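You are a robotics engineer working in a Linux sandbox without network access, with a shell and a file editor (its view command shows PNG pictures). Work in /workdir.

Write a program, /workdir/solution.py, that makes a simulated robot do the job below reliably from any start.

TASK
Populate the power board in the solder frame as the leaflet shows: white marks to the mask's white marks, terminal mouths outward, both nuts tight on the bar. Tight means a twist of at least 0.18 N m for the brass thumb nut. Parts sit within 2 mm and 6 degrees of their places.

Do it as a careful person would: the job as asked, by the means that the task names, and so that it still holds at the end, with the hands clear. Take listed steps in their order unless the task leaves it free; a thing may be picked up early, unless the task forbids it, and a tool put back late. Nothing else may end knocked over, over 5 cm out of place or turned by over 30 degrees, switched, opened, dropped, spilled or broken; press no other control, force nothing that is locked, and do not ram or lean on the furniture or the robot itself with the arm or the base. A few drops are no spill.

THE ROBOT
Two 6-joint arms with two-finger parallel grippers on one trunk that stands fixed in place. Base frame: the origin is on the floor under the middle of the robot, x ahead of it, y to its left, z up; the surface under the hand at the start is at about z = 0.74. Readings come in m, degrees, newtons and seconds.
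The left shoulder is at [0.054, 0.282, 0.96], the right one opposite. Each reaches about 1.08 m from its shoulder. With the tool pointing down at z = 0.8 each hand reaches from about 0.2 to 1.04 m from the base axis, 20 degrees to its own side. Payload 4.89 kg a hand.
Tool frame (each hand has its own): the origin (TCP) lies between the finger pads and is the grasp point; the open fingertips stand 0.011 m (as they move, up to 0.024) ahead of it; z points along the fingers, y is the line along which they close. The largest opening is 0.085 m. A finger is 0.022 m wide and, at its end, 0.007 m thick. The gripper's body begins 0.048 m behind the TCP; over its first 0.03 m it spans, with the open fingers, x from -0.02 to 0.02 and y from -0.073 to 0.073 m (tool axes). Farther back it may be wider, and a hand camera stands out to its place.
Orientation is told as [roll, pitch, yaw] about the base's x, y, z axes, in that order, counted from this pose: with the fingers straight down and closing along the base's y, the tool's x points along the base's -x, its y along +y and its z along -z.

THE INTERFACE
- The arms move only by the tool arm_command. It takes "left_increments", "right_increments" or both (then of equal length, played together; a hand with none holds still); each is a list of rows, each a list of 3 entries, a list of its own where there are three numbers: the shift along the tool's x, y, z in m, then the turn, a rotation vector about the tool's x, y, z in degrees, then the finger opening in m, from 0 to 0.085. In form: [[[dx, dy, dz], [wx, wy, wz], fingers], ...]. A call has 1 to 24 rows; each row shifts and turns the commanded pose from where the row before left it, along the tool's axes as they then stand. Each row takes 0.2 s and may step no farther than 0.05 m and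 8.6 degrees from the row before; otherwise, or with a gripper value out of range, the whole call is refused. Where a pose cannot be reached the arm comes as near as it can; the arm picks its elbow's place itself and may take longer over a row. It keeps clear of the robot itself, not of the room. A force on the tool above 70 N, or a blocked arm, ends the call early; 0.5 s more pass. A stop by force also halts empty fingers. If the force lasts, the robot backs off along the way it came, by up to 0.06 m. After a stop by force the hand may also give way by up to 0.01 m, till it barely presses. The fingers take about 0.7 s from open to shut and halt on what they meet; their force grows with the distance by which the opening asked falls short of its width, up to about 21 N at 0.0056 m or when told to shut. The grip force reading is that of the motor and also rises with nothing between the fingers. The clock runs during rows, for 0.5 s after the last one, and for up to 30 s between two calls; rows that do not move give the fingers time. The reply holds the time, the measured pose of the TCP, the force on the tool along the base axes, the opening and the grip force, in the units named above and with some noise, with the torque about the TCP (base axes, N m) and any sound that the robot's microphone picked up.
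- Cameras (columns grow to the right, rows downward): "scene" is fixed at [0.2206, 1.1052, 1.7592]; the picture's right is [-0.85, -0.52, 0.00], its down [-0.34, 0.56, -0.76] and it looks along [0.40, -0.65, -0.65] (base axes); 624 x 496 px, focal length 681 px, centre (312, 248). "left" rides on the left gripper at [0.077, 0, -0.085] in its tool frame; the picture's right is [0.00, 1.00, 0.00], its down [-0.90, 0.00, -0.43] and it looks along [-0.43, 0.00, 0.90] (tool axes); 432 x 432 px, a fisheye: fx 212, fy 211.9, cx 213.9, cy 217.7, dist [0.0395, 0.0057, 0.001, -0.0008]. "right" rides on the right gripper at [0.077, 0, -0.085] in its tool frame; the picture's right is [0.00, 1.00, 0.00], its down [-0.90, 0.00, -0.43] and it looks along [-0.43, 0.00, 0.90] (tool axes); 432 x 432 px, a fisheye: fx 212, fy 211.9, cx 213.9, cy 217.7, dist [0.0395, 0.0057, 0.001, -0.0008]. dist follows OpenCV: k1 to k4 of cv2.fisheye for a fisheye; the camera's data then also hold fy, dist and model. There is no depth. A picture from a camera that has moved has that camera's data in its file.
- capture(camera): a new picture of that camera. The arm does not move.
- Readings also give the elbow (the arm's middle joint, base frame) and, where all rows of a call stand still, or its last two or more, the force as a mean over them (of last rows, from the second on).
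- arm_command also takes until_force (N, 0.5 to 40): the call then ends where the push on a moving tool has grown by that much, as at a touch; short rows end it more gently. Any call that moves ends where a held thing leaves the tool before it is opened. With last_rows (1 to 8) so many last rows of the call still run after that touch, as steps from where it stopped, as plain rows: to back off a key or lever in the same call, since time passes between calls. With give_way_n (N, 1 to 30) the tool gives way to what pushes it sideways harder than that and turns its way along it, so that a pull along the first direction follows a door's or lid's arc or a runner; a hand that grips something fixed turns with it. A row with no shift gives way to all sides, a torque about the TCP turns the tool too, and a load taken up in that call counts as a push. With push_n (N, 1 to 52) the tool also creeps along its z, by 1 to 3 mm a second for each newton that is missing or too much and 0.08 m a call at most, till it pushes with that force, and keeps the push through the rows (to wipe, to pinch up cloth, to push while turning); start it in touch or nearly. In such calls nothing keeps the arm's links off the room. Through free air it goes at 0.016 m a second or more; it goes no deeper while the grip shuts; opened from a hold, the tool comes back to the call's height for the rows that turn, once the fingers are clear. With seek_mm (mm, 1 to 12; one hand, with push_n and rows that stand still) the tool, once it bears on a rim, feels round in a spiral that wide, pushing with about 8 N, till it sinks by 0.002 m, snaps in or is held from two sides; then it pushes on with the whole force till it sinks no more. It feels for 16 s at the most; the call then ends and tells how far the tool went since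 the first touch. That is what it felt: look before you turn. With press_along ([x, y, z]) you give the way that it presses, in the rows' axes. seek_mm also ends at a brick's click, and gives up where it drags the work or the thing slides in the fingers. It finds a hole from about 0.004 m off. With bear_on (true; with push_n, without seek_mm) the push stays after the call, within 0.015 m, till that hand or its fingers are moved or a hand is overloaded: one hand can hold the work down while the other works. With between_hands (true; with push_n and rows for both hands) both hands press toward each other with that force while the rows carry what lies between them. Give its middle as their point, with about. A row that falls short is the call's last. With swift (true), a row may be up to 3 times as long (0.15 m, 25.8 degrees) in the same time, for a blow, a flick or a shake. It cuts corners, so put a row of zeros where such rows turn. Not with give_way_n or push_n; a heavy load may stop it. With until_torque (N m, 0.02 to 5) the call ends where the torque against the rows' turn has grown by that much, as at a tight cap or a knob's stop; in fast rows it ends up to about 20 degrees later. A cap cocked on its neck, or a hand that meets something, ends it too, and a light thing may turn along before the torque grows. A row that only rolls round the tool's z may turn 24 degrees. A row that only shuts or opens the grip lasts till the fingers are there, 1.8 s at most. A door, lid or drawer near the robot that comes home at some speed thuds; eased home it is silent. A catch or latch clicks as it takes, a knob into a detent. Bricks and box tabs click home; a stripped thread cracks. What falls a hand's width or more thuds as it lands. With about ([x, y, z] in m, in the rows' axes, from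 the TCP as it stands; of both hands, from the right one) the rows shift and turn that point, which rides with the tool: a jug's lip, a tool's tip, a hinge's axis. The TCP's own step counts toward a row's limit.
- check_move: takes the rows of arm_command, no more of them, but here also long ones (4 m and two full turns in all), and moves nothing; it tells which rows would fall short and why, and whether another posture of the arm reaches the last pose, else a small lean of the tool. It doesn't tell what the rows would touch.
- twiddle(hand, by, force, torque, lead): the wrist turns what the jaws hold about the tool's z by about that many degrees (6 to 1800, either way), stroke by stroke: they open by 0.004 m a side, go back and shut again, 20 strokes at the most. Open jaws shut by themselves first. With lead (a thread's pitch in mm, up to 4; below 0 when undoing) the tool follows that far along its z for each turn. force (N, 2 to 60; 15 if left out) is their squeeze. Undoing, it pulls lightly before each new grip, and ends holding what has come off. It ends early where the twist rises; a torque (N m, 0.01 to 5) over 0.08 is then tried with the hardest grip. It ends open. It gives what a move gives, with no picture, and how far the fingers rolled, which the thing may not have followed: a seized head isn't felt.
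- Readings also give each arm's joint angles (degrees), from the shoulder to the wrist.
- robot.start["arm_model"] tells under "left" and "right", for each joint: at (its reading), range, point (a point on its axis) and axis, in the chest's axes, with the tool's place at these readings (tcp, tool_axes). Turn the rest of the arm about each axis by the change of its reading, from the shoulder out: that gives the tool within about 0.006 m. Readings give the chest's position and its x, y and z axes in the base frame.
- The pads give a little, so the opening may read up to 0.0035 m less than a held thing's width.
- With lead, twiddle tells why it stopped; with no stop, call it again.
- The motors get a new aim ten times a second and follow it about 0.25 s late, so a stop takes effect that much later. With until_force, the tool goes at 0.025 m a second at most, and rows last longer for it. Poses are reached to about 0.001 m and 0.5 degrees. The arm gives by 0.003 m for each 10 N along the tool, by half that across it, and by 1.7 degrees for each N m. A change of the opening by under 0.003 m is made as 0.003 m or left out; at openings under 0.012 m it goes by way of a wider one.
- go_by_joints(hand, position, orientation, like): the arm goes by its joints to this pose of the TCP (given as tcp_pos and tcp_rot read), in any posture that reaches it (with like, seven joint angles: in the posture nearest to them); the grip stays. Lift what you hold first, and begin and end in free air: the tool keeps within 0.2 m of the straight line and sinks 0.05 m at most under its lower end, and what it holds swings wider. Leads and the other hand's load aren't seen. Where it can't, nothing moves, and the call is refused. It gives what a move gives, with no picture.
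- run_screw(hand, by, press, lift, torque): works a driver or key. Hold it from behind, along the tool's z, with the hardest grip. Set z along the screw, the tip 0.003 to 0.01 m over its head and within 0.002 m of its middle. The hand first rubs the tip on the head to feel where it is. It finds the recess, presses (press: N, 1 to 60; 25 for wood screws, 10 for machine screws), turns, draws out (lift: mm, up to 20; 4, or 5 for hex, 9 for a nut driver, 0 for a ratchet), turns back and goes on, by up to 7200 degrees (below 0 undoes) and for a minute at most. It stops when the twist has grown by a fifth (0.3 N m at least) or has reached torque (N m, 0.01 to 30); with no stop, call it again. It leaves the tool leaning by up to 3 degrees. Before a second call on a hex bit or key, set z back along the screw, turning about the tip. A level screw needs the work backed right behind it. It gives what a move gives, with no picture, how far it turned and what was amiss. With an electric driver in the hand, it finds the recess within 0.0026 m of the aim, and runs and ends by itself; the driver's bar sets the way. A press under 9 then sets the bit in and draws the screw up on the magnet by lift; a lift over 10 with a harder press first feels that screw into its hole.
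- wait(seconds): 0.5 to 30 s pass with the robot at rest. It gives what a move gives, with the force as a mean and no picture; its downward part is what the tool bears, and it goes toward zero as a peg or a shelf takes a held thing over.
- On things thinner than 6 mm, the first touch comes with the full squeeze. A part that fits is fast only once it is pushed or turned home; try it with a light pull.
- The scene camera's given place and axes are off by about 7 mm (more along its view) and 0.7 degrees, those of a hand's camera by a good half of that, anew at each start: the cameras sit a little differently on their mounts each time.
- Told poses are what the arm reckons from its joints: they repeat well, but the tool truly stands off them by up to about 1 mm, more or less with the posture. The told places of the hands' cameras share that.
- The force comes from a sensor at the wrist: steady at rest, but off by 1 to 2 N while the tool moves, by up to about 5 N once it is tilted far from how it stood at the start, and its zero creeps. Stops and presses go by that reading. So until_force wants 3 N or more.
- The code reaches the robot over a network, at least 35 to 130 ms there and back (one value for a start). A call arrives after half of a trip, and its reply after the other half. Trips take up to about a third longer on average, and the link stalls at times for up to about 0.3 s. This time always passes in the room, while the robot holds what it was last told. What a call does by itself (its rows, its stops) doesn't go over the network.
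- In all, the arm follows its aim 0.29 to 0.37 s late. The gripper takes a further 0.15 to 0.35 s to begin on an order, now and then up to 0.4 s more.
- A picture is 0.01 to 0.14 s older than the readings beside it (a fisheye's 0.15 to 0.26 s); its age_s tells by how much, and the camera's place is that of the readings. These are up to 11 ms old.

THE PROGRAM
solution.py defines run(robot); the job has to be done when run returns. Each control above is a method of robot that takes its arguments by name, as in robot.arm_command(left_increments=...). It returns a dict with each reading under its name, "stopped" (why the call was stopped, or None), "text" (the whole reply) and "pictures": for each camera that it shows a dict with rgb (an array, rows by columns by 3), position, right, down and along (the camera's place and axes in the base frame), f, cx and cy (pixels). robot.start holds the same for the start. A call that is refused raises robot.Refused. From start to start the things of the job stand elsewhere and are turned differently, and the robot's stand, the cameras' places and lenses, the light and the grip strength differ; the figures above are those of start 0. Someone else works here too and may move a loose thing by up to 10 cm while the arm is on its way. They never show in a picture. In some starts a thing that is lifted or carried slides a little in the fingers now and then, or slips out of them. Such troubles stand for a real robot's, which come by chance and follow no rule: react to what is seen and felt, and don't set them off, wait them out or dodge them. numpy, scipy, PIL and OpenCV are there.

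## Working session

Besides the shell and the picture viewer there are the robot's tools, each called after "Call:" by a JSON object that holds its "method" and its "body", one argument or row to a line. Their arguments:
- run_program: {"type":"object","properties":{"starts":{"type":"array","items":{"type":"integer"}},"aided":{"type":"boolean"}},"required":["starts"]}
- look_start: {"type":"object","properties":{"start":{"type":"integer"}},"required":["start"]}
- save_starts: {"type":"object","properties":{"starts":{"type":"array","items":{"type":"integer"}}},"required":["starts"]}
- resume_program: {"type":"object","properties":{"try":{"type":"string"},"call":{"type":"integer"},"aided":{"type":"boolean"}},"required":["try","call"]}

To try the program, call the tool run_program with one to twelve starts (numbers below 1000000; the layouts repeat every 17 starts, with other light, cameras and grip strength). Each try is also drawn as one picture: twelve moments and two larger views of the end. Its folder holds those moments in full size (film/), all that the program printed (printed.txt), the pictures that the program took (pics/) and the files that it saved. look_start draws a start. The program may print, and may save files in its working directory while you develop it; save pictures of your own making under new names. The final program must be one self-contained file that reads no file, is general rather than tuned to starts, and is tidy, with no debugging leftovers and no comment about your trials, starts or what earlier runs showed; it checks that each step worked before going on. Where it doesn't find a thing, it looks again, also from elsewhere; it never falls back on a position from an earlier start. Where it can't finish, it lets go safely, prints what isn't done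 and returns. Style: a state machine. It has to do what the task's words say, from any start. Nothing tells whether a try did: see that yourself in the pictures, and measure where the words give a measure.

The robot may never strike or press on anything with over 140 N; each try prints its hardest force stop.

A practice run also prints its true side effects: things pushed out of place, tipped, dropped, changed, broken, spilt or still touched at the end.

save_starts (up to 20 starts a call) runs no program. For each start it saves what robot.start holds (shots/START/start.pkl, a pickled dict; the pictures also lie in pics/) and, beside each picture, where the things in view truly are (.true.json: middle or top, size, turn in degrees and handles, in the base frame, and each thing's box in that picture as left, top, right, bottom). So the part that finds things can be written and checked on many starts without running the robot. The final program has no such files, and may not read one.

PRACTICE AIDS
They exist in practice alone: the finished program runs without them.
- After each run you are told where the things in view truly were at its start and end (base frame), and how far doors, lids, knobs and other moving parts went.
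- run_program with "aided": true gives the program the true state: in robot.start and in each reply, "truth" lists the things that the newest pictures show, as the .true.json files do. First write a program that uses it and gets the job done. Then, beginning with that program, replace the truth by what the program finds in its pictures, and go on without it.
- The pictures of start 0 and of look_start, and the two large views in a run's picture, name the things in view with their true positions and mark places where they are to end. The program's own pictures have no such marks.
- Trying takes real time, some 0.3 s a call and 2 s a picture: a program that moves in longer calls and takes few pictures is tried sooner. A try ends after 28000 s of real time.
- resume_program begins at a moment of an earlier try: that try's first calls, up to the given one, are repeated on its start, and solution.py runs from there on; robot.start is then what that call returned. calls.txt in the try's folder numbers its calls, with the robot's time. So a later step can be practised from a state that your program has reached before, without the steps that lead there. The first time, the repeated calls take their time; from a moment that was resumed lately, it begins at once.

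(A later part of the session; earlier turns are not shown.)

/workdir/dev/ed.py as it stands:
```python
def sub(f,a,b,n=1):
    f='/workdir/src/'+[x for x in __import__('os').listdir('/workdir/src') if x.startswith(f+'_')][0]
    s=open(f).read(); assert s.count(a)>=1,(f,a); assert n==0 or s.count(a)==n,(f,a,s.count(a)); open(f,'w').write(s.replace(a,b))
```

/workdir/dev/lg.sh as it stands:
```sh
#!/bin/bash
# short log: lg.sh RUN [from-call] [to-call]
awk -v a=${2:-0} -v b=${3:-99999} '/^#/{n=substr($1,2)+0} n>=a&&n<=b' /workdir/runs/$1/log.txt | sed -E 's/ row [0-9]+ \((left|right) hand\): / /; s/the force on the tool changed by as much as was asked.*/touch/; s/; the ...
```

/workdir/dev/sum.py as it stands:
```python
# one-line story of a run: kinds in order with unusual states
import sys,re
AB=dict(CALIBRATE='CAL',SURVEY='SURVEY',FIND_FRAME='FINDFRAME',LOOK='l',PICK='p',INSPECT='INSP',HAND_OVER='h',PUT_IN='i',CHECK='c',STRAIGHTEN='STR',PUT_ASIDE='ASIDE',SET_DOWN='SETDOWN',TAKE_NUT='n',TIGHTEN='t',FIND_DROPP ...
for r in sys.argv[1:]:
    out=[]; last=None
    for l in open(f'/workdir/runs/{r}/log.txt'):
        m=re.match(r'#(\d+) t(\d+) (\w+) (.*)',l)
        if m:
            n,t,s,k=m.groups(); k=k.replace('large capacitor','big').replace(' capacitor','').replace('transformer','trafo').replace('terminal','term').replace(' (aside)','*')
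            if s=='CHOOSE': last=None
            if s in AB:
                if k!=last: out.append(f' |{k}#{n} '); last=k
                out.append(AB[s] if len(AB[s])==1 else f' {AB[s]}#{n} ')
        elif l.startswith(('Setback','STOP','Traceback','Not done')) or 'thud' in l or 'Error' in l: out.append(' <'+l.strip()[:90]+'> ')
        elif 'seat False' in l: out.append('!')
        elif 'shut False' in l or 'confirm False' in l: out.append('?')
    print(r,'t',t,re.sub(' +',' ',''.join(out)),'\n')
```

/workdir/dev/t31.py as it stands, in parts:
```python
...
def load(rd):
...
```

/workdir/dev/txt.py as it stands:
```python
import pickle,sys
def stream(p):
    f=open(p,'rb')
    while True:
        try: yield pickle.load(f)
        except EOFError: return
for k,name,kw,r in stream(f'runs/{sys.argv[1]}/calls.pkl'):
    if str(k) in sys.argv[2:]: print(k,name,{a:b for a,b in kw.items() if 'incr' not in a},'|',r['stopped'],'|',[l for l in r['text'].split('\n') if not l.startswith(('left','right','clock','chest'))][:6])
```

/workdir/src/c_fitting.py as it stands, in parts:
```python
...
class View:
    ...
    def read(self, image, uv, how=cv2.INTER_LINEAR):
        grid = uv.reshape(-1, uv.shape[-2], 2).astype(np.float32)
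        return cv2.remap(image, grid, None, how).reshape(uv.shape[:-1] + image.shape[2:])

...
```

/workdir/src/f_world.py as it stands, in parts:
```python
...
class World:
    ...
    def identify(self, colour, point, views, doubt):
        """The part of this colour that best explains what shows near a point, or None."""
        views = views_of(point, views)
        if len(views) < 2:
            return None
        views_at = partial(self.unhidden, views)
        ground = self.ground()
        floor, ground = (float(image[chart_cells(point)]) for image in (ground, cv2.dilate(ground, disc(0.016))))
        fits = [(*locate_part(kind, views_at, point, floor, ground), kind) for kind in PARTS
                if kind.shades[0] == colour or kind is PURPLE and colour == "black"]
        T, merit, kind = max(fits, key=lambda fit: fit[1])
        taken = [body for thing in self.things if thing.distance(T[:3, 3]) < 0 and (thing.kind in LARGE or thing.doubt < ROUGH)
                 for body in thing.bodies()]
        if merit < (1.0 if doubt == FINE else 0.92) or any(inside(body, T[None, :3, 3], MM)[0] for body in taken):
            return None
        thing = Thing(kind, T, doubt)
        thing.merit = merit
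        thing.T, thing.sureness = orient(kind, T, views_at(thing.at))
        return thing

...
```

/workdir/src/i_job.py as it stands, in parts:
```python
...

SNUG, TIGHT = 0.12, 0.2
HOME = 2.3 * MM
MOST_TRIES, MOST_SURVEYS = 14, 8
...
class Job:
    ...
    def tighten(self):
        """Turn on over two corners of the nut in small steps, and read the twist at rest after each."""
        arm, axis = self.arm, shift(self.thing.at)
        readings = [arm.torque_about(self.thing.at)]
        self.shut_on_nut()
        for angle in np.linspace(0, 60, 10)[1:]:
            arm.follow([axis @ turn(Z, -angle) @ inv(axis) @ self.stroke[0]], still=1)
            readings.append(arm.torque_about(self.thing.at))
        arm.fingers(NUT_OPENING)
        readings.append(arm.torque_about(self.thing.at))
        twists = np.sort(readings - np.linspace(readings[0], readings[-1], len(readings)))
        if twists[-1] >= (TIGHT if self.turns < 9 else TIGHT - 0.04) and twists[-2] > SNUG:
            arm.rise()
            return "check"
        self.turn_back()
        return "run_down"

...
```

Call:
{"method": "run_program", "body": {
  "starts": [12,13,14,15,16,9],
  "aided": true
}}

```text
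start 12: the program ran to its end; ended at 1888 s after 847 calls; force stops 0; side effects: none; picture: runs/034_start12/film.png
truly, at the start (base frame, m): solder frame middle [0.837, 0.062, 0.769], turned -90.0 degrees; blue transformer middle [0.959, 0.239, 0.756], turned 53.0 degrees; large black capacitor middle [0.673, 0.517, 0.753], turned -127.0 degrees; large black capacitor middle [0.692, -0.028, 0.753], turned -2.0 degrees; upright copper choke middle [0.692, -0.34, 0.757], turned 127.0 degrees; red film capacitor middle [0.957, 0.112, 0.746], turned 165.0 degrees; red film capacitor middle [0.651, 0.148, 0.746], turned -62.0 degrees; purple capacitor middle [0.604, 0.119, 0.749], turned -153.0 degrees; purple capacitor middle [0.794, 0.563, 0.749], turned 145.0 degrees; black relay middle [0.617, 0.331, 0.753], turned -20.0 degrees; black relay middle [0.843, -0.36, 0.753], turned -4.0 degrees; grey terminal block middle [0.645, 0.209, 0.747], turned 88.0 degrees; grey terminal block middle [0.632, -0.231, 0.747], turned 134.0 degrees; bare power board middle [0.963, 0.463, 0.757], turned 57.0 degrees; brown placement mask middle [0.972, -0.24, 0.757], turned -12.0 degrees; blue hold-down bar middle [0.715, 0.12, 0.747], turned -85.0 degrees
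truly, at the end (base frame, m): solder frame middle [0.835, 0.061, 0.769], turned -89.0 degrees; blue transformer middle [0.835, 0.131, 0.762], turned -89.0 degrees; large black capacitor middle [0.878, 0.104, 0.766], turned 2.0 degrees; large black capacitor middle [0.877, 0.141, 0.766], turned 3.0 degrees; upright copper choke middle [0.879, 0.018, 0.763], turned -89.0 degrees; red film capacitor middle [0.879, -0.019, 0.759], turned 91.0 degrees; red film capacitor middle [0.835, 0.091, 0.759], turned -179.0 degrees; purple capacitor middle [0.836, 0.023, 0.762], turned 91.0 degrees; purple capacitor middle [0.836, -0.015, 0.762], turned 3.0 degrees; black relay middle [0.791, 0.086, 0.759], turned -89.0 degrees; black relay middle [0.791, 0.034, 0.759], turned -89.0 degrees; grey terminal block middle [0.79, 0.135, 0.759], turned -89.0 degrees; grey terminal block middle [0.792, -0.015, 0.759], turned -89.0 degrees; bare power board middle [0.835, 0.061, 0.765], turned -89.0 degrees; brown placement mask middle [0.835, 0.061, 0.77], turned -89.0 degrees; blue hold-down bar middle [0.791, 0.06, 0.78], turned -89.0 degrees
left [] setbacks 0 {'hand_over': 8, 'put_aside': 1, 'look_again': 1, 'straighten': 1, 'survey': 1} real 3282 cpu 451

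start 13: the program ran to its end; ended at 1760 s after 855 calls; force stops 0; side effects: none; picture: runs/034_start13/film.png
truly, at the start (base frame, m): solder frame middle [0.862, -0.024, 0.769], turned -92.0 degrees; blue transformer middle [0.824, 0.186, 0.756], turned 75.0 degrees; large black capacitor middle [0.886, 0.464, 0.753], turned 83.0 degrees; large black capacitor middle [0.618, -0.435, 0.753], turned 103.0 degrees; upright copper choke middle [0.633, -0.361, 0.757], turned 1.0 degrees; red film capacitor middle [0.761, -0.434, 0.746], turned -152.0 degrees; red film capacitor middle [0.765, 0.445, 0.746], turned -16.0 degrees; purple capacitor middle [0.756, -0.167, 0.749], turned 1.0 degrees; purple capacitor middle [0.651, 0.401, 0.749], turned -4.0 degrees; black relay middle [0.617, 0.275, 0.753], turned 177.0 degrees; black relay middle [0.693, -0.179, 0.747], turned -144.0 degrees; grey terminal block middle [0.639, 0.189, 0.747], turned 141.0 degrees; grey terminal block middle [0.668, -0.018, 0.747], turned -67.0 degrees; bare power board middle [0.97, 0.335, 0.757], turned 84.0 degrees; brown placement mask middle [0.885, -0.3, 0.757], turned -90.0 degrees; blue hold-down bar middle [0.736, -0.006, 0.747], turned -93.0 degrees
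truly, at the end (base frame, m): solder frame middle [0.862, -0.024, 0.769], turned -92.0 degrees; blue transformer middle [0.864, 0.046, 0.762], turned -91.0 degrees; large black capacitor middle [0.906, 0.018, 0.766], turned -1.0 degrees; large black capacitor middle [0.907, 0.055, 0.766], turned -2.0 degrees; upright copper choke middle [0.904, -0.068, 0.763], turned 88.0 degrees; red film capacitor middle [0.863, 0.006, 0.759], turned 178.0 degrees; red film capacitor middle [0.903, -0.105, 0.759], turned -92.0 degrees; purple capacitor middle [0.86, -0.1, 0.762], turned -2.0 degrees; purple capacitor middle [0.861, -0.062, 0.762], turned 88.0 degrees; black relay middle [0.817, -0.049, 0.759], turned -92.0 degrees; black relay middle [0.819, 0.003, 0.759], turned -91.0 degrees; grey terminal block middle [0.82, 0.052, 0.759], turned -91.0 degrees; grey terminal block middle [0.816, -0.098, 0.759], turned -92.0 degrees; bare power board middle [0.862, -0.024, 0.765], turned -92.0 degrees; brown placement mask middle [0.862, -0.024, 0.77], turned -91.0 degrees; blue hold-down bar middle [0.817, -0.023, 0.78], turned -91.0 degrees
left [] setbacks 0 {'look_again': 1, 'hand_over': 9, 'inspect': 1, 'straighten': 1} real 3121 cpu 315

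start 14: the program ran to its end; ended at 1872 s after 892 calls; force stops 0; side effects: none; picture: runs/034_start14/film.png
truly, at the start (base frame, m): solder frame middle [0.865, 0.073, 0.769], turned -77.0 degrees; blue transformer middle [0.628, 0.32, 0.756], turned 5.0 degrees; large black capacitor middle [0.721, 0.283, 0.757], turned 20.0 degrees; large black capacitor middle [0.69, -0.087, 0.752], turned 77.0 degrees; upright copper choke middle [0.638, 0.138, 0.757], turned 83.0 degrees; red film capacitor middle [0.677, -0.042, 0.746], turned 117.0 degrees; red film capacitor middle [0.778, 0.286, 0.746], turned 173.0 degrees; purple capacitor middle [0.713, -0.318, 0.749], turned -80.0 degrees; purple capacitor middle [0.688, 0.291, 0.749], turned -99.0 degrees; black relay middle [0.655, 0.233, 0.753], turned -130.0 degrees; black relay middle [0.623, -0.104, 0.753], turned 119.0 degrees; grey terminal block middle [0.801, 0.551, 0.747], turned -130.0 degrees; grey terminal block middle [0.61, -0.172, 0.747], turned -67.0 degrees; bare power board middle [0.886, 0.367, 0.757], turned -82.0 degrees; brown placement mask middle [0.944, -0.244, 0.757], turned -173.0 degrees; blue hold-down bar middle [0.71, 0.1, 0.747], turned -90.0 degrees
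truly, at the end (base frame, m): solder frame middle [0.865, 0.073, 0.769], turned -77.0 degrees; blue transformer middle [0.849, 0.141, 0.762], turned -77.0 degrees; large black capacitor middle [0.888, 0.161, 0.766], turned 10.0 degrees; large black capacitor middle [0.897, 0.125, 0.766], turned 12.0 degrees; upright copper choke middle [0.916, 0.041, 0.763], turned 103.0 degrees; red film capacitor middle [0.858, 0.102, 0.759], turned 13.0 degrees; red film capacitor middle [0.925, 0.005, 0.759], turned 103.0 degrees; purple capacitor middle [0.873, 0.036, 0.762], turned 104.0 degrees; purple capacitor middle [0.882, -0.001, 0.762], turned 10.0 degrees; black relay middle [0.816, 0.089, 0.759], turned -77.0 degrees; black relay middle [0.828, 0.038, 0.759], turned -77.0 degrees; grey terminal block middle [0.805, 0.136, 0.759], turned -77.0 degrees; grey terminal block middle [0.839, -0.01, 0.759], turned -77.0 degrees; bare power board middle [0.865, 0.073, 0.765], turned -77.0 degrees; brown placement mask middle [0.865, 0.073, 0.77], turned -77.0 degrees; blue hold-down bar middle [0.822, 0.063, 0.78], turned -77.0 degrees
left [] setbacks 0 {'put_aside': 3, 'look_again': 3, 'hand_over': 9, 'straighten': 2, 'inspect': 1} real 3066 cpu 344

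start 15: the program ran to its end; ended at 2370 s after 1085 calls; force stops 0; side effects: none; picture: runs/034_start15/film.png
truly, at the start (base frame, m): solder frame middle [0.88, 0.051, 0.769], turned -87.0 degrees; blue transformer middle [0.868, 0.386, 0.756], turned 7.0 degrees; large black capacitor middle [0.659, 0.24, 0.752], turned 123.0 degrees; large black capacitor middle [0.706, -0.149, 0.753], turned -74.0 degrees; upright copper choke middle [1.027, 0.097, 0.757], turned -114.0 degrees; red film capacitor middle [0.848, -0.467, 0.746], turned -5.0 degrees; red film capacitor middle [0.739, 0.495, 0.746], turned 80.0 degrees; purple capacitor middle [0.658, -0.337, 0.749], turned 106.0 degrees; purple capacitor middle [0.851, 0.423, 0.749], turned -25.0 degrees; black relay middle [0.728, 0.467, 0.754], turned -88.0 degrees; black relay middle [0.776, -0.131, 0.753], turned -62.0 degrees; grey terminal block middle [0.903, 0.514, 0.747], turned 170.0 degrees; grey terminal block middle [0.728, -0.291, 0.752], turned -133.0 degrees; bare power board middle [0.966, 0.356, 0.757], turned -98.0 degrees; brown placement mask middle [1.032, -0.267, 0.757], turned 42.0 degrees; blue hold-down bar middle [0.733, 0.058, 0.747], turned 89.0 degrees
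truly, at the end (base frame, m): solder frame middle [0.876, 0.05, 0.769], turned -87.0 degrees; blue transformer middle [0.872, 0.12, 0.762], turned -87.0 degrees; large black capacitor middle [0.915, 0.132, 0.766], turned 3.0 degrees; large black capacitor middle [0.917, 0.095, 0.766], turned 4.0 degrees; upright copper choke middle [0.922, 0.009, 0.763], turned -87.0 degrees; red film capacitor middle [0.923, -0.028, 0.759], turned 93.0 degrees; red film capacitor middle [0.874, 0.08, 0.759], turned -177.0 degrees; purple capacitor middle [0.878, 0.012, 0.762], turned 93.0 degrees; purple capacitor middle [0.88, -0.026, 0.762], turned 2.0 degrees; black relay middle [0.83, 0.073, 0.759], turned -87.0 degrees; black relay middle [0.833, 0.021, 0.759], turned -87.0 degrees; grey terminal block middle [0.828, 0.122, 0.759], turned -87.0 degrees; grey terminal block middle [0.728, -0.291, 0.752], turned -133.0 degrees; bare power board middle [0.876, 0.05, 0.765], turned -87.0 degrees; brown placement mask middle [0.876, 0.05, 0.77], turned -87.0 degrees; blue hold-down bar middle [0.832, 0.047, 0.78], turned 93.0 degrees
left [] setbacks 0 {'put_aside': 4, 'look_again': 5, 'inspect': 2, 'hand_over': 10, 'straighten': 2, 'set_down': 1, 'survey': 3} real 3880 cpu 551

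start 16: the program ran to its end; ended at 1823 s after 860 calls; force stops 0; side effects: none; picture: runs/034_start16/film.png
truly, at the start (base frame, m): solder frame middle [0.84, -0.027, 0.769], turned -93.0 degrees; blue transformer middle [0.823, 0.463, 0.756], turned -160.0 degrees; large black capacitor middle [0.813, 0.335, 0.752], turned -90.0 degrees; large black capacitor middle [0.747, -0.423, 0.753], turned 20.0 degrees; upright copper choke middle [0.688, -0.196, 0.765], turned -69.0 degrees; red film capacitor middle [0.669, -0.422, 0.746], turned 97.0 degrees; red film capacitor middle [0.731, 0.411, 0.746], turned -19.0 degrees; purple capacitor middle [0.973, -0.191, 0.749], turned 88.0 degrees; purple capacitor middle [0.71, 0.16, 0.749], turned -19.0 degrees; black relay middle [0.756, 0.5, 0.753], turned -47.0 degrees; black relay middle [0.617, -0.295, 0.753], turned 137.0 degrees; grey terminal block middle [0.633, -0.041, 0.747], turned 79.0 degrees; grey terminal block middle [0.778, -0.461, 0.747], turned 43.0 degrees; bare power board middle [1.012, 0.329, 0.757], turned 6.0 degrees; brown placement mask middle [0.94, -0.361, 0.757], turned 169.0 degrees; blue hold-down bar middle [0.69, -0.029, 0.747], turned 91.0 degrees
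truly, at the end (base frame, m): solder frame middle [0.84, -0.027, 0.769], turned -93.0 degrees; blue transformer middle [0.843, 0.043, 0.762], turned -93.0 degrees; large black capacitor middle [0.887, 0.05, 0.766], turned -3.0 degrees; large black capacitor middle [0.885, 0.013, 0.766], turned -1.0 degrees; upright copper choke middle [0.881, -0.072, 0.763], turned -93.0 degrees; red film capacitor middle [0.879, -0.109, 0.759], turned -93.0 degrees; red film capacitor middle [0.841, 0.003, 0.759], turned -3.0 degrees; purple capacitor middle [0.838, -0.065, 0.762], turned 89.0 degrees; purple capacitor middle [0.836, -0.103, 0.762], turned -4.0 degrees; black relay middle [0.797, 0.001, 0.759], turned -93.0 degrees; black relay middle [0.794, -0.051, 0.759], turned -93.0 degrees; grey terminal block middle [0.792, -0.1, 0.759], turned -93.0 degrees; grey terminal block middle [0.8, 0.05, 0.759], turned -93.0 degrees; bare power board middle [0.84, -0.027, 0.765], turned -93.0 degrees; brown placement mask middle [0.84, -0.028, 0.77], turned -93.0 degrees; blue hold-down bar middle [0.796, -0.026, 0.78], turned 87.0 degrees
left [] setbacks 0 {'inspect': 3, 'set_down': 1, 'put_aside': 1, 'look_again': 1, 'hand_over': 8, 'straighten': 1} real 3242 cpu 332

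start 9: the program ran to its end; ended at 1886 s after 873 calls; force stops 0; side effects: none; picture: runs/034_start9/film.png
truly, at the start (base frame, m): solder frame middle [0.867, 0.106, 0.769], turned -75.0 degrees; blue transformer middle [0.898, 0.316, 0.756], turned -160.0 degrees; large black capacitor middle [0.636, 0.401, 0.752], turned 164.0 degrees; large black capacitor middle [0.694, -0.068, 0.753], turned -2.0 degrees; upright copper choke middle [0.629, -0.177, 0.757], turned 98.0 degrees; red film capacitor middle [0.625, 0.057, 0.746], turned 15.0 degrees; red film capacitor middle [0.686, 0.535, 0.746], turned 149.0 degrees; purple capacitor middle [0.673, -0.299, 0.749], turned 154.0 degrees; purple capacitor middle [0.605, 0.233, 0.749], turned 120.0 degrees; black relay middle [0.807, 0.308, 0.753], turned -152.0 degrees; black relay middle [0.734, -0.334, 0.753], turned 179.0 degrees; grey terminal block middle [0.766, 0.59, 0.747], turned 109.0 degrees; grey terminal block middle [0.808, -0.179, 0.747], turned 56.0 degrees; bare power board middle [0.959, 0.472, 0.757], turned 90.0 degrees; brown placement mask middle [0.943, -0.237, 0.757], turned 2.0 degrees; blue hold-down bar middle [0.712, 0.123, 0.747], turned -91.0 degrees
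truly, at the end (base frame, m): solder frame middle [0.866, 0.106, 0.769], turned -75.0 degrees; blue transformer middle [0.847, 0.174, 0.762], turned -75.0 degrees; large black capacitor middle [0.896, 0.159, 0.766], turned 16.0 degrees; large black capacitor middle [0.886, 0.194, 0.766], turned 15.0 degrees; upright copper choke middle [0.918, 0.075, 0.763], turned 105.0 degrees; red film capacitor middle [0.858, 0.135, 0.759], turned 15.0 degrees; red film capacitor middle [0.928, 0.04, 0.759], turned 105.0 degrees; purple capacitor middle [0.875, 0.069, 0.762], turned 105.0 degrees; purple capacitor middle [0.885, 0.032, 0.762], turned 16.0 degrees; black relay middle [0.816, 0.12, 0.759], turned -75.0 degrees; black relay middle [0.83, 0.069, 0.759], turned -74.0 degrees; grey terminal block middle [0.804, 0.167, 0.759], turned -75.0 degrees; grey terminal block middle [0.842, 0.022, 0.759], turned -75.0 degrees; bare power board middle [0.865, 0.106, 0.765], turned -75.0 degrees; brown placement mask middle [0.866, 0.106, 0.77], turned -75.0 degrees; blue hold-down bar middle [0.823, 0.094, 0.78], turned -75.0 degrees
left [] setbacks 0 {'hand_over': 9, 'set_down': 1, 'put_aside': 2, 'look_again': 2, 'straighten': 1, 'inspect': 3} real 3274 cpu 331
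```

```bash
cd /workdir; python3 dev/sum.py 034_start{12,13,14,15,16,9} | cut -c1-1500; grep -n "SKIPPED" runs/034*/log.txt
```

```text
034_start12 t 1884  |board#0 CAL#0 |board#52 lpic |mask#73 l |mask#80 lpic |choke#100 lpic |big#131 lphic |big#175 lphic |film#223 lp ASIDE#238 lphic |film#281 lphic |trafo#324 lpic |purple#347 lphic |purple#394 lphic STR#438 c |term#450 l |term#458 lphic |term#500 SURVEY#500 |term#533 lphic |relay#584 lpic |relay#613 lpic |bar#639 lpic |nut#660 lpintttc |nut#759 lpinttc |nut#846 FINISH#846  

034_start13 t 1756  |board#0 CAL#0 |board#51 lpic |mask#74 lpic |choke#96 lpic |big#121 lp?l |big#145 lphic |big#186 lphic |film#231 lphic |film#276 lphic |trafo#319 lpic |purple#342 lphi! INSP#390 ic STR#412 c |purple#424 lphic |term#466 lphic |term#508 lphic |relay#549 lphic |relay#587 lpic |bar#612 lpic |nut#633 lpintttttc |nut#757 lpintttc |nut#854 FINISH#854  

034_start14 t 1868  |board#0 CAL#0 |board#51 lpic |mask#72 lpic |choke#94 lpic |big#117 lp ASIDE#133 lphic STR#183 c |big#195 lphic |film#237 lp INSP#261 ASIDE#270 lphic |film#319 lphic |trafo#358 lpic |purple#380 lphic STR#428 c |purple#442 lp ASIDE#458 lphic |term#507 lphic |term#549 lphic |relay#603 lphic |relay#640 lpic |bar#671 lpic |nut#691 lpintttc |nut#795 lpintttc |nut#891 FINISH#891  

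034_start15 t 2366  |board#0 CAL#0 |board#52 l |nut*#58 l |board#66 lpic |mask#86 lp ASIDE#100 lpic |choke#126 lp INSP#143 ASIDE#151 lpic |big#180 lphic STR#222 c |big#234 lp?l |big#253 lphi! INSP#304 ic |film#324 lph SETDOWN#355 ASIDE#355 lphic |film#399 lp ASIDE#416 lphic |trafo#468 lphic |purple#505 lphic STR#548 c |purple#562 lphic |term#609 lphic |term#664 l |term#672 SURVEY#672 |term#705 l |term#714 SURVEY#714 |term#747 l |term#756 SURVEY#756 <STOP SKIPPED terminal> |relay#789 lphic |relay#829 lpic |bar#852 lpic |nut#875 lpintttttc |nut#997 lpinttc |nut#1084 FINISH#1084  

034_start16 t 1820  |board#0 CAL#0 |board#52 lpic |mask#72 lpic |choke#93 lp INSP#121 SETDOWN#129 ASIDE#129 lpic |big#165 lphi! INSP#215 ic |big#235 lphic |film#276 lphic |film#319 lphic |trafo#362 lpic |purple#387 lphi! INSP#425 ic |purple#453 lphic STR#500 c |term#512 lphic |term#553 lphic |relay#594 lpic |relay#619 lpic |bar#644 lpic |nut#673 lpinttc |nut#759 lpintttc |nut#859 FINISH#859  

034_start9 t 1882  |board#0 CAL#0 |board#51 lpic |mask#73 lpic |choke#95 lpic |big#120 lphi SETDOWN#153 ASIDE#153 lphic |big#211 lphic STR#264 c |film#276 lp ASIDE#292 lphi INSP#330 ic |film#347 lphi! INSP#385 ic |trafo#408 lpic |purple#430 lp INSP#463 hic |purple#501 lphic |term#553 lphic |term#595 lphic |relay#637 lpic |relay#659 lpic |bar#685 lpic |nut#712 lpinttc |nut#800 lpintc |nut#872 FINISH#872  

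runs/034_start15/log.txt:554:STOP SKIPPED terminal
```

```bash
cd /workdir; for s in 12 13 14 15 16 9; do echo == $s; grep -E "twists|TAKE_NUT|spin.*stop" runs/034_start$s/log.txt | cut -c1-130 | sed -E 's/ +/ /g'; done
```

```text
== 12
#682 t1554 TAKE_NUT nut
 spin 31 0.12 stop gap 25.2 F [-0.9 -0.2 0.7] Mz -0.02 z 819.9 tilt 0
 twists [0. 0.01 0.04 0.03 0.03 0.05 0.02 0.02 0.03 0.02 0. ] idle -0.00 -0.02
 spin 31 0.12 stop gap 26.0 F [-0.5 0.5 1.5] Mz 0.01 z 819.8 tilt 0
 twists [ 0. 0.01 -0.02 0.03 0.03 0.05 0.08 0.1 0.11 0.16 0. ] idle -0.00 0.00
 spin 31 0.12 stop gap 25.2 F [-0.2 0.6 1.1] Mz -0.17 z 819.2 tilt 0
 twists [0. 0.22 0.31 0.4 0.33 0.22 0.17 0.18 0.42 0.31 0. ] idle 0.00 -0.01
#781 t1750 TAKE_NUT nut
 spin 31 0.12 stop gap 25.2 F [0. 0.4 0.3] Mz 0.02 z 821.3 tilt 0
 twists [ 0. -0.01 -0. 0.02 0.01 0.01 0.02 0.02 0.01 -0. 0. ] idle 0.00 -0.00
 spin 31 0.12 stop gap 25.2 F [-0.3 0.3 0.7] Mz -0.31 z 819.8 tilt 0
 twists [0. 0.12 0.4 0.32 0.21 0.11 0.24 0.39 0.26 0.2 0. ] idle -0.01 0.01
== 13
#656 t1396 TAKE_NUT nut
 spin 31 0.12 stop gap 25.7 F [-1.5 0.1 0.7] Mz -0.05 z 823.7 tilt 0
 twists [0. 0.01 0. 0. 0.04 0.01 0.02 0.02 0.01 0.02 0. ] idle 0.01 -0.00
 spin 31 0.12 stop gap 25.9 F [-1.5 0.5 0.8] Mz -0.04 z 821.6 tilt 0
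 twists [0. 0.01 0. 0.01 0.03 0.03 0.01 0.03 0.03 0.03 0. ] idle -0.01 -0.02
 spin 31 0.12 stop gap 25.9 F [-2.1 -1. 1. ] Mz 0.00 z 820.0 tilt 0
 twists [0. 0.02 0.03 0.02 0.02 0.01 0.03 0.03 0.04 0.03 0. ] idle -0.01 -0.02
 spin 31 0.12 stop gap 25.9 F [-2.8 0.2 1.9] Mz -0.01 z 819.3 tilt 0
 twists [0. 0.03 0.01 0.02 0.03 0. 0.02 0.02 0. 0.02 0. ] idle -0.02 -0.01
 spin 31 0.12 stop gap 25.2 F [-2.1 0.8 0.9] Mz -0.33 z 819.7 tilt 0
 twists [0. 0.36 0.22 0.19 0.01 0.32 0.33 0.25 0.12 0.12 0. ] idle -0.02 -0.01
#781 t1616 TAKE_NUT nut
 spin 31 0.12 stop gap 25.9 F [-0.8 -0.8 0.1] Mz 0.02 z 823.0 tilt 0
 twists [0. 0.01 0.02 0.03 0.02 0.02 0.01 0.02 0.01 0.01 0. ] idle 0.00 0.01
 spin 31 0.12 stop gap 25.2 F [ 0.8 0.3 -0.5] Mz -0.03 z 820.6 tilt 0
 twists [0. 0.02 0.01 0.03 0.03 0.03 0.03 0.04 0.04 0.03 0. ] idle -0.01 -0.02
 spin 31 0.12 stop gap 25.9 F [-0.9 -0.3 -0.7] Mz -0.28 z 818.9 tilt 0
 twists [0. 0.27 0.15 0.05 0.34 0.33 0.23 0.12 0.16 0.46 0. ] idle 0.00 -0.00
== 14
#714 t1527 TAKE_NUT nut
 spin 31 0.12 stop gap 25.3 F [-0.1 0.9 -0.1] Mz -0.01 z 823.4 tilt 0
 twists [ 0. -0. 0.03 -0.01 -0. 0.02 0.01 0. 0.02 0.01 0. ] idle 0.01 0.02
 spin 31 0.12 stop gap 25.3 F [ 0.7 0.9 -0.2] Mz -0.01 z 821.5 tilt 0
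 twists [ 0. 0. -0. -0. 0.02 0.03 0.01 0.02 0.04 0.04 0. ] idle 0.03 0.00
 twists [0. 0.23 0.11 0.25 0.39 0.28 0.21 0.15 0.42 0.37 0. ] idle 0.00 0.01
#818 t1731 TAKE_NUT nut
 spin 31 0.12 stop gap 25.5 F [-2.7 -0.3 0.8] Mz -0.02 z 821.6 tilt 0
 twists [0. 0.02 0.02 0.02 0.04 0. 0.03 0.02 0.01 0.03 0. ] idle -0.02 -0.01
 spin 31 0.12 stop gap 25.5 F [-2.1 1.1 0.5] Mz -0.06 z 820.3 tilt 0
 twists [0. 0. 0.02 0.01 0.01 0.03 0.03 0.04 0. 0.03 0. ] idle -0.01 -0.01
 spin 31 0.12 stop gap 25.3 F [-0.7 1.6 0.8] Mz -0.25 z 819.0 tilt 0
 twists [0. 0.22 0.29 0.34 0.34 0.28 0.21 0.08 0.34 0.35 0. ] idle -0.01 0.01
== 15
#896 t2010 TAKE_NUT nut
 spin 31 0.12 stop gap 25.2 F [ 0.5 2. -1.1] Mz -0.06 z 824.4 tilt 0
 twists [ 0. -0. 0.03 0.02 0.04 0.04 0.02 0.01 0.02 0.02 0. ] idle 0.02 0.03
 spin 31 0.12 stop gap 25.6 F [ 0.9 1. -1.4] Mz 0.00 z 823.6 tilt 0
 twists [0. 0.02 0.02 0.01 0.02 0.02 0.02 0.01 0.01 0.03 0. ] idle 0.04 0.05
 spin 31 0.12 stop gap 25.2 F [ 1.6 1. -0.7] Mz -0.04 z 822.2 tilt 0
 twists [0. 0.02 0.03 0.01 0.03 0.02 0.03 0.01 0.03 0.03 0. ] idle 0.04 0.04
 spin 31 0.12 stop gap 25.2 F [ 0.1 1.3 -0.7] Mz 0.04 z 820.7 tilt 0
 twists [ 0. -0. 0.03 -0.02 -0. 0.01 -0.01 0.01 0.02 0.01 0. ] idle 0.04 0.05
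 spin 31 0.12 stop gap 25.2 F [ 1.6 1.5 -1.2] Mz -0.36 z 819.2 tilt 0
 twists [0. 0.14 0.41 0.28 0.17 0.07 0.26 0.36 0.25 0.15 0. ] idle 0.05 0.04
#1019 t2231 TAKE_NUT nut
 spin 31 0.12 stop gap 26.0 F [-0.2 -1.1 -0.5] Mz -0.02 z 822.1 tilt 0
 twists [0. 0.03 0.03 0.03 0.01 0.03 0.02 0.02 0.06 0.04 0. ] idle 0.01 -0.01
 twists [0. 0.39 0.26 0.13 0.08 0.38 0.31 0.18 0.07 0.23 0. ] idle -0.01 0.01
== 16
#694 t1494 TAKE_NUT nut
 spin 31 0.12 stop gap 26.0 F [ 0.1 -0.3 1.1] Mz 0.00 z 823.1 tilt 0
 twists [0. 0.02 0.02 0.02 0.03 0. 0.02 0.02 0.04 0.02 0. ] idle -0.00 -0.01
 twists [0. 0.42 0.37 0.23 0.18 0.27 0.38 0.37 0.16 0.05 0. ] idle -0.00 0.01
#782 t1681 TAKE_NUT nut
 spin 31 0.12 stop gap 25.2 F [-0.2 -0.3 0.5] Mz -0.04 z 824.1 tilt 0
 twists [0. 0.04 0.02 0.02 0.03 0.03 0. 0.04 0.03 0.05 0. ] idle -0.02 -0.02
 spin 31 0.12 stop gap 26.0 F [1. 0.2 0.1] Mz 0.01 z 824.2 tilt 0
 twists [0. 0.03 0.04 0.03 0.04 0.03 0.03 0.05 0.04 0.03 0. ] idle -0.01 -0.01
 spin 31 0.12 stop gap 25.2 F [ 0.4 -0.3 0.4] Mz -0.14 z 819.0 tilt 0
 twists [0. 0.16 0.19 0.15 0.23 0.29 0.39 0.44 0.32 0.24 0. ] idle -0.00 0.00
== 9
#735 t1594 TAKE_NUT nut
 spin 31 0.12 stop gap 25.2 F [-1. 0.3 0.2] Mz -0.03 z 820.9 tilt 0
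 twists [0. 0.03 0.01 0.03 0.02 0.02 0.02 0.02 0.01 0.03 0. ] idle 0.04 0.05
 spin 31 0.12 stop gap 25.5 F [-0.8 0.4 -0.1] Mz -0.13 z 818.7 tilt 0
 twists [0. 0.23 0.21 0.05 0.38 0.38 0.29 0.18 0.19 0.43 0. ] idle 0.04 0.05
#823 t1772 TAKE_NUT nut
 spin 31 0.12 stop gap 25.5 F [-1.1 0. 0.4] Mz -0.01 z 819.3 tilt 0
 twists [0. 0.03 0.03 0.02 0.04 0.05 0.09 0.13 0.18 0.3 0. ] idle -0.01 0.01
```

```bash
cd /workdir; sh dev/lg.sh 034_start15 660 790 | grep -v "identify.*None" | head -50; grep -n "identify grey" runs/034_start15/log.txt | cut -c1-150 | head -30; ls shots/15/pics; python3 - <<'E'
import json,glob
for f in glob.glob('/workdir/shots/15/pics/*scene*.true.json'):
    for t in json.load(open(f))['things']:
        if 'terminal' in t['name'] or 'foam' in t['name']: print(t)
E
```

```text
#664 t1447 LOOK terminal
 identify black [734. -290.] relay@[726. -294. 755.] z[0.76 0.65 0.] x[-0. 0. -1.] m1.16 s0.2
#672 t1464 SURVEY terminal
 fit_large mask 4 0.79 [0.1 -0.3 1.] yaw 0.06
 fit_large foam 4 0.79 [1.4 1.3 0.2] yaw -3.07
 fit_large foam 4 0.63 [1.5 -1.1 1.3] yaw 0.69
 fit_large bar 4 0.97 [-0.1 -0.2 0.] yaw -0.81
 identify brass [658. 198.] nut@[657. 199. 751.] z[-0. -0. 1.] x[1. 0.05 0.] m1.90 s0.1
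 identify brass [680. 0.] nut@[680. 1. 751.] z[0. 0. 1.] x[1. -0. -0.] m2.03 s0.2
 identify black [730. 470.] relay@[728. 468. 754.] z[-0.07 1. 0.] x[0. -0. 1.] m1.73 s0.4
 identify black [776. -132.] relay@[776. -132. 756.] z[-0. -0. 1.] x[0.47 -0.89 -0.] m1.63 s0.4
 identify grey [730. -296.] terminal@[726. -294. 753.] z[0. -0. -1.] x[-0.8 -0.6 -0.] m1.52 s0.0
#705 t1525 LOOK terminal
 identify black [734. -290.] relay@[726. -294. 754.] z[0.76 0.65 -0.] x[-0. 0. -1.] m1.10 s0.1
#714 t1575 SURVEY terminal
 fit_large mask 4 0.77 [0.1 0. 0.7] yaw 0.03
 fit_large foam 4 0.70 [1.4 -0.8 1.2] yaw 0.73
 fit_large foam 3 0.70 [1.9 1.6 0.8] yaw 3.20
 fit_large bar 4 0.97 [-0.1 0.2 0.1] yaw -0.77
 identify brass [658. 200.] nut@[658. 199. 751.] z[-0. 0. 1.] x[1. -0. 0.] m1.84 s0.4
 identify brass [680. 0.] nut@[680. 1. 751.] z[0. 0. 1.] x[1. -0.06 -0.] m1.72 s0.4
 identify black [730. 466.] relay@[728. 469. 755.] z[-0.05 1. 0.] x[-0.01 -0. 1.] m1.76 s0.1
 identify black [776. -132.] relay@[776. -132. 756.] z[-0. 0. 1.] x[0.46 -0.89 0.] m1.72 s0.5
 identify grey [728. -294.] terminal@[726. -294. 752.] z[-0.75 -0.66 -0.] x[-0. 0. -1.] m1.47 s0.1
#747 t1636 LOOK terminal
 identify black [734. -290.] relay@[726. -294. 755.] z[0.76 0.65 0.] x[0. -0. -1.] m1.14 s0.4
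#756 t1686 SURVEY terminal
 fit_large mask 4 0.78 [-0. 0.1 0.8] yaw 0.04
 fit_large foam 4 0.71 [1.3 1.7 0.3] yaw 2.95
 fit_large foam 4 0.69 [1.7 -0.9 1.2] yaw 0.72
 fit_large bar 4 0.98 [-0.1 -0.1 -0.2] yaw -0.74
 identify brass [658. 200.] nut@[658. 199. 751.] z[0. 0. 1.] x[1. -0.04 -0.] m1.86 s0.3
 identify brass [680. 2.] nut@[680. 0. 751.] z[-0. -0. 1.] x[1. -0.03 0.] m1.99 s0.4
 identify black [778. -134.] relay@[776. -133. 756.] z[-0. -0. 1.] x[0.46 -0.89 -0.] m1.56 s0.5
 identify black [728. 470.] relay@[728. 468. 754.] z[-0.08 1. 0.] x[-0. -0. 1.] m1.66 s0.2
 identify grey [730. -294.] terminal@[726. -294. 752.] z[-0.76 -0.65 -0.] x[0. 0. -1.] m1.45 s0.1
STOP SKIPPED terminal
#789 t1747 LOOK relay
 identify black [728. 468.] relay@[728. 468. 754.] z[-0.06 1. 0.] x[-0. -0. 1.] m1.73 s0.8
33:    identify grey [904. 514.] terminal@[903. 515. 747.] z[ 0.18  0.98 -0.  ] x[-0.98  0.18 -0.  ] m1.75 s0.1
34:    identify grey [ 730. -296.] terminal@[ 726. -294.  752.] z[-0.78 -0.62  0.  ] x[ 0. -0. -1.] m1.55 s0.1
445:    identify grey [904. 516.] terminal@[903. 515. 748.] z[ 0.17  0.99 -0.  ] x[-0.99  0.17  0.  ] m1.85 s0.3
497:    identify grey [ 730. -296.] terminal@[ 726. -294.  753.] z[ 0. -0. -1.] x[-0.8 -0.6 -0. ] m1.52 s0.0
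498:    identify grey [742. 132.] None
499:    identify grey [742. 152.] None
500:    identify grey [740. -20.] None
522:    identify grey [ 728. -294.] terminal@[ 726. -294.  752.] z[-0.75 -0.66 -0.  ] x[-0.  0. -1.] m1.47 s0.1
523:    identify grey [740. -44.] None
524:    identify grey [742. 126.] None
546:    identify grey [ 730. -294.] terminal@[ 726. -294.  752.] z[-0.76 -0.65 -0.  ] x[ 0.  0. -1.] m1.45 s0.1
547:    identify grey [742. 136.] None
548:    identify grey [742. 150.] None
549:    identify grey [742.  82.] None
550:    identify grey [740. -54.] None
551:    identify grey [740. -22.] None
552:    identify grey [836.  12.] None
000_left.json
000_left.png
000_left.true.json
000_right.json
000_right.png
000_right.true.json
000_scene.json
000_scene.png
000_scene.true.json
{'name': 'grey terminal block', 'centre': [0.903, 0.514, 0.747], 'size': [0.024, 0.015, 0.026], 'yaw': 170.0, 'tilt': 90, 'foot_top_z': [0.74, 0.755], 'box': [225, 413, 244, 434]}
{'name': 'grey terminal block', 'centre': [0.728, -0.291, 0.752], 'size': [0.024, 0.015, 0.026], 'yaw': -133.0, 'tilt': 90, 'foot_top_z': [0.74, 0.764], 'box': [426, 149, 438, 162]}
```

```bash
cd /workdir; cat dev/pic.py; python3 dev/txt.py 034_start15 666 | head -3 | cut -c1-200; python3 dev/pic.py 034_start15 666 668 670 672
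```

```text
# raw pictures of a run: pic.py RUN call call ...
import sys
exec(open('/workdir/dev/harness.py').read())
rd=sys.argv[1]; want=[int(a) for a in sys.argv[2:]]; ims=[]
caps=[(k,kw,r) for k,name,kw,r in stream(f'/workdir/runs/{rd}/calls.pkl') if name=='capture']
for w in want:
    k,kw,r=next(c for c in caps if c[0]>=w); im=cv2.imdecode(r['pictures'][kw['camera']]['rgb'],1).copy(); cv2.putText(im,str(k),(3,14),0,.5,(255,255,0),1); ims.append(im)
save('/workdir/v/a.png',tile(ims,3))
666 capture {'camera': 'right'} | None | ['taken']
```

View /workdir/v/a.png

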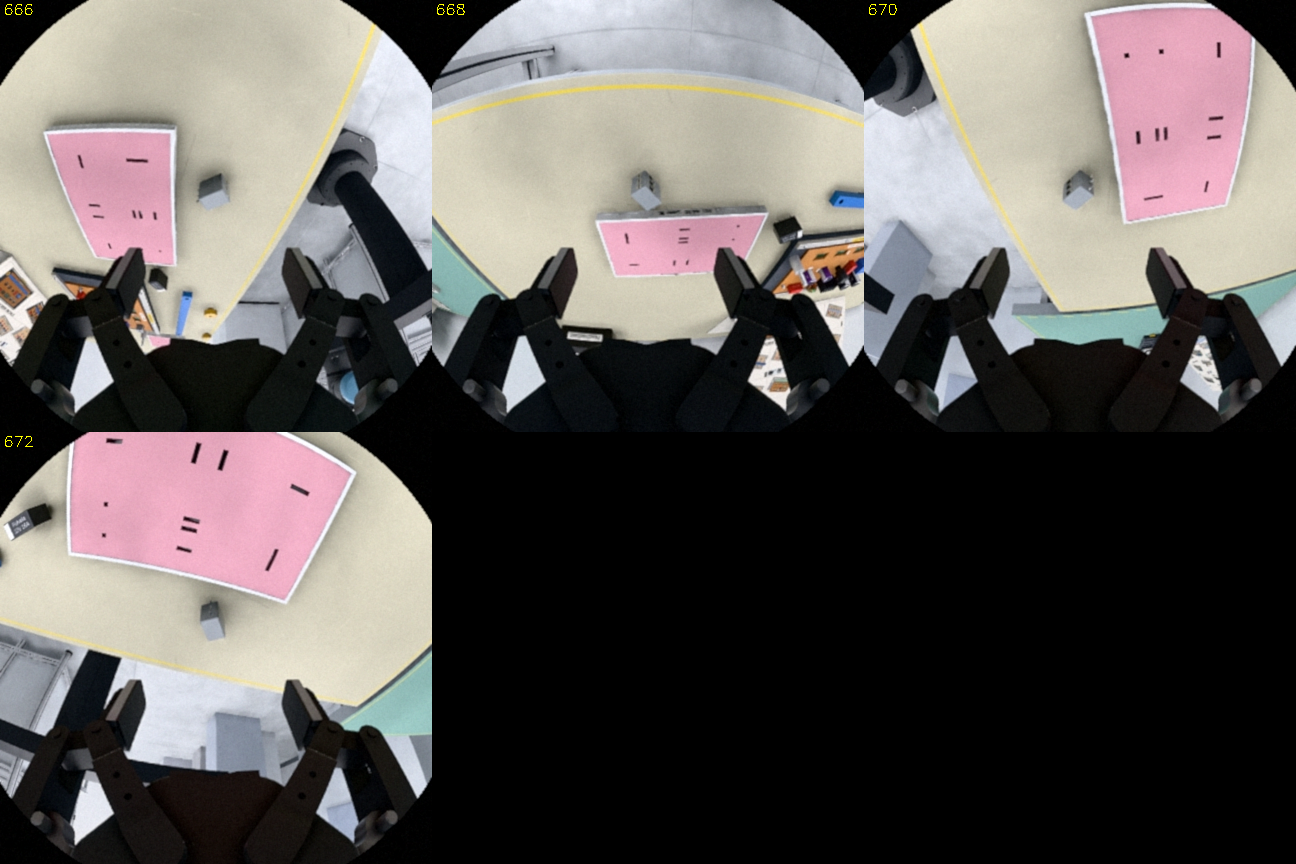

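```bash
cd /workdir; cat > /tmp/e1.py <<'E'
exec(open('/workdir/dev/ed.py').read())
sub('f','''kind is PURPLE and colour == "black"]''','''kind in (PURPLE, TERMINAL) and colour == "black"]''')
sub('i','SNUG, TIGHT = 0.12, 0.2\n','SNUG, TIGHT = 0.12, 0.26\n')
sub('i','TIGHT - 0.04','TIGHT - 0.06')
E
python3 /tmp/e1.py; python3 dev/vis.py look 'terminal|relay' 034_start15 034_start12 2>&1 | cut -c1-200;  sh dev/lg.sh 034_start12 445 535 | cut -c1-150 | grep -v "fit_\|feel\|shut"; grep "identify grey\|identify black" runs/034_start12/log.txt | head -24 | cut -c1-130
```

```text
4_15 609 look -> plan | termi m1.85 s0.4
4_15 664 look -> plan | termi m1.71 s0.7
4_15 705 look -> plan | termi m1.71 s0.7
4_15 747 look -> plan | termi m1.69 s0.6
4_15 789 look -> choose | 
4_15 789 look -> plan | relay m1.73 s0.8
4_15 829 look -> plan | relay m1.53 s1.0
4_12 450 look -> plan | termi m1.64 s1.0
4_12 458 look -> plan | termi m1.62 s0.9
4_12 533 look -> plan | termi m1.72 s0.1
4_12 584 look -> plan | relay m1.54 s0.9
4_12 613 look -> plan | relay m1.60 s1.0
#450 t1027 LOOK terminal
 identify black [642. -238.] relay@[631. -228. 747.] z[0.71 0.7 0.] x[0.7 -0.71 -0.] m1.14 s0.2
#458 t1043 LOOK terminal
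 identify grey [648. 212.] terminal@[647. 210. 748.] z[1. -0.02 -0.] x[0.02 1. -0.] m1.62 s0.9
 plan right tilt 0 w [24.] merit [1.4] spot None
#466 t1062 PICK terminal
 confirm True [0. 0.2 0.1]
#473 t1077 HAND_OVER terminal
#487 t1102 PUT_IN terminal
 seat True off [-0.2 0.5 -0.2] F [0.2 0.5 2.8] tilt 0
#494 t1116 CHECK terminal
 sits 3 0.3mm 0.4deg [0.1 0.2 -0.4] [-0.1 0.3 0.2] s1.09
 TRUE grey terminal block [-0.3 0.4 -2.4] yaw-goal -0.6 tilt 0
#500 t1124 SURVEY terminal
 identify brass [622. 262.] nut@[623. 263. 751.] z[0. -0. 1.] x[1. -0.04 -0.] m1.77 s0.7
 identify brass [646. 18.] nut@[646. 18. 751.] z[-0. -0. 1.] x[1. 0.02 0.] m1.90 s0.4
 identify black [618. 334.] relay@[617. 331. 756.] z[0. -0. 1.] x[0.94 -0.34 -0.] m1.58 s0.4
 identify black [842. -360.] relay@[843. -360. 757.] z[0.03 -0.03 1.] x[1. -0.05 -0.03] m1.58 s0.5
 identify grey [634. -230.] terminal@[633. -230. 748.] z[0.67 0.74 -0.] x[-0.74 0.67 -0.] m1.44 s0.3
#533 t1181 LOOK terminal
 identify grey [634. -230.] terminal@[634. -230. 748.] z[0.72 0.7 -0.] x[-0.7 0.72 -0.] m1.72 s0.1
    identify black [622. 262.] choke@[622. 267. 749.] z[-0.    0.94 -0.33] x[ 1.   -0.01 -0.05] m1.05 s9.0
    identify black [984. 544.] None
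    identify black [670. 524.] large capacitor@[675. 516. 753.] z[ 0.78 -0.62 -0.  ] x[-0.62 -0.78  0.1 ] m1.47 s0.2
    identify black [620. 330.] relay@[617. 331. 755.] z[ 0. -0.  1.] x[ 0.94 -0.35 -0.  ] m1.52 s0.3
    identify black [ 692. -340.] choke@[ 692. -340.  760.] z[0. 0. 1.] x[-0.56  0.83 -0.  ] m1.58 s9.0
    identify black [ 844. -360.] relay@[ 843. -360.  756.] z[0. 0. 1.] x[ 1.   -0.06 -0.  ] m1.59 s0.3
    identify black [696. -34.] large capacitor@[691. -25. 753.] z[0.03 1.   0.  ] x[ 1.   -0.03  0.03] m1.46 s0.6
    identify black [1012. -250.] None
    identify black [ 600. -536.] None
    identify black [1036. -258.] None
    identify black [956. 464.] None
    identify black [1084. -198.] None
    identify black [984. 394.] None
    identify black [1054. -216.] None
    identify black [956. 464.] None
    identify grey [648. 210.] terminal@[647. 210. 748.] z[ 1.   -0.02 -0.  ] x[0.02 1.   0.  ] m1.31 s0.5
    identify grey [ 632. -230.] terminal@[ 633. -230.  748.] z[ 0.72  0.69 -0.  ] x[-0.69  0.72  0.  ] m1.46 s0.3
    identify grey [888. 456.] None
    identify black [950. 468.] None
    identify black [946. 406.] None
    identify black [1006.  536.] None
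    identify black [782. 406.] None
    identify black [782. 374.] None
    identify black [782. 466.] None
```

```bash
cd /workdir; sed -i 's/kind in (PURPLE, TERMINAL) and colour/kind in (PURPLE, TERMINAL, NUT) and colour/' src/f_world.py; sh dev/lg.sh 034_start13 355 424 | grep -v identify; echo; sh dev/lg.sh 034_start15 268 324 | grep -v identify
```

```text
#357 t800 HAND_OVER purple
 fit_grip left 2 share 0.75 move [0. 0. 0.] [0. -0. 0.] off [0.3 0.1 0.3] gap 17.5
 feel short -0.6 3.5
 shut True gap 18.0 width 18.0 F [-0.7 -3.2 0.2]
 fit_grip right 2 share 0.94 move [-0. 0. -0.] [-0. -0.1 -10.] off [-0.1 -0.5 -0.2] gap 18.0
#371 t824 PUT_IN purple
 fit_grip right 1 share 0.77 move [0. 0. 0.] [-0. 0. -6.] gap 18.0
 fit_large mask 1 0.96 [-0.3 -0.9 1.8] yaw -0.38
 feel short 5.9
 feel short 6.0 8.0
 feel short 5.8
 feel short 5.7
 feel short 5.2
 feel short 5.7
 feel short 5.4
 feel short 5.7
 #389 right {'push_n': 8, 'seek_mm': 3} F[1.0, 1.4, -0.5] it sank and bears again, or is held from two sides
 seat False off [-2.8 -1.5 3.] F [1. 1.4 -0.5] tilt 1
#390 t860 INSPECT purple
 fit_grip right 2 share 0.84 move [-0. -0. 0.] [0. -0.1 7.] off [0.5 1.2 0.6] gap 18.0
#399 t880 PUT_IN purple
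 fit_grip right 1 share 0.82 move [-0.1 -0. -0.] [0. -0.1 0.] gap 18.0
 fit_large mask 1 0.95 [-0.5 -0.8 1.7] yaw 0.07
 feel short 0.5
 seat True off [-0.5 0.3 -1.] F [-1.1 2.8 0.5] tilt 0
#406 t898 CHECK purple
 fit_large mask 3 0.75 [-0.5 -0.2 1.2] yaw 0.13
 sits 3 0.2mm 7.0deg [0.5 -0.9 -7.] [0.1 -0.2 0.7] s0.56
 TRUE purple [0.1 0.6 -2.8] yaw-goal -6.5 tilt 0
#412 t906 STRAIGHTEN purple
 feel short 0.3
 shut True gap 18.0 width 18.0 F [1.1 0. 1.9]
#418 t920 CHECK purple
 fit_large mask 3 0.73 [-0.2 0. 1.] yaw -0.02
 sits 3 0.3mm 1.0deg [0.1 -1. -0.] [-0. 0.3 0.4] s0.62
 TRUE purple [0.3 0.5 -2.6] yaw-goal 0.5 tilt 0
#424 t928 LOOK purple

#271 t651 HAND_OVER big
 fit_grip right 2 share 0.89 move [0.1 -0. -0.] [-1.9 0. 0.4] off [-0.7 -1.3 1.7] gap 24.8
 feel short 0.1 3.5
 shut True gap 24.8 width 25.0 F [-0.5 2.9 -0.1]
 fit_grip left 2 share 0.81 move [0.1 -0. -0.] [-0.5 0.2 -1.9] off [0.3 1.5 -0.4] gap 24.8
#285 t677 PUT_IN big
 fit_grip left 1 share 0.68 move [0.1 -0. 0.] [0. 0.1 -0.] gap 24.8
 fit_large mask 1 0.73 [-0.8 -0.4 0.9] yaw -0.12
 feel short 5.9
 feel short 5.9 8.0
 feel short 5.9
 feel short 5.9
 feel short 5.8
 feel short 6.3
 feel short 5.8
 feel short 5.9
 #303 left {'push_n': 8, 'seek_mm': 3} F[-0.5, 1.1, 0.7] it sank and bears again, or is held from two sides
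 seat False off [2.7 -0.1 3.8] F [-0.5 1.1 0.7] tilt 16
#304 t714 INSPECT big
 fit_grip left 2 share 0.86 move [-0. -0.3 -0.2] [0.1 6.3 -1.1] off [0.6 0.3 -0.1] gap 24.8
#312 t733 PUT_IN big
 fit_grip left 1 share 0.85 move [-0. -0. -0.] [0.4 -0. 0.9] gap 24.8
 fit_large mask 1 0.71 [0.3 -0.3 0.9] yaw 0.18
 feel short 1.7
 seat True off [0.1 -0.8 0.2] F [0. 1.4 0.1] tilt 21
#318 t744 CHECK big
 fit_large mask 3 0.71 [0.2 -0.1 0.8] yaw -0.00
 sits 3 0.1mm 2.1deg [1.6 -1.2 0.8] [-0.1 -0.1 0.6] s0.32
 TRUE large black [0.2 0.6 -1.8] yaw-goal 0.1 tilt 0
#324 t753 LOOK film
```

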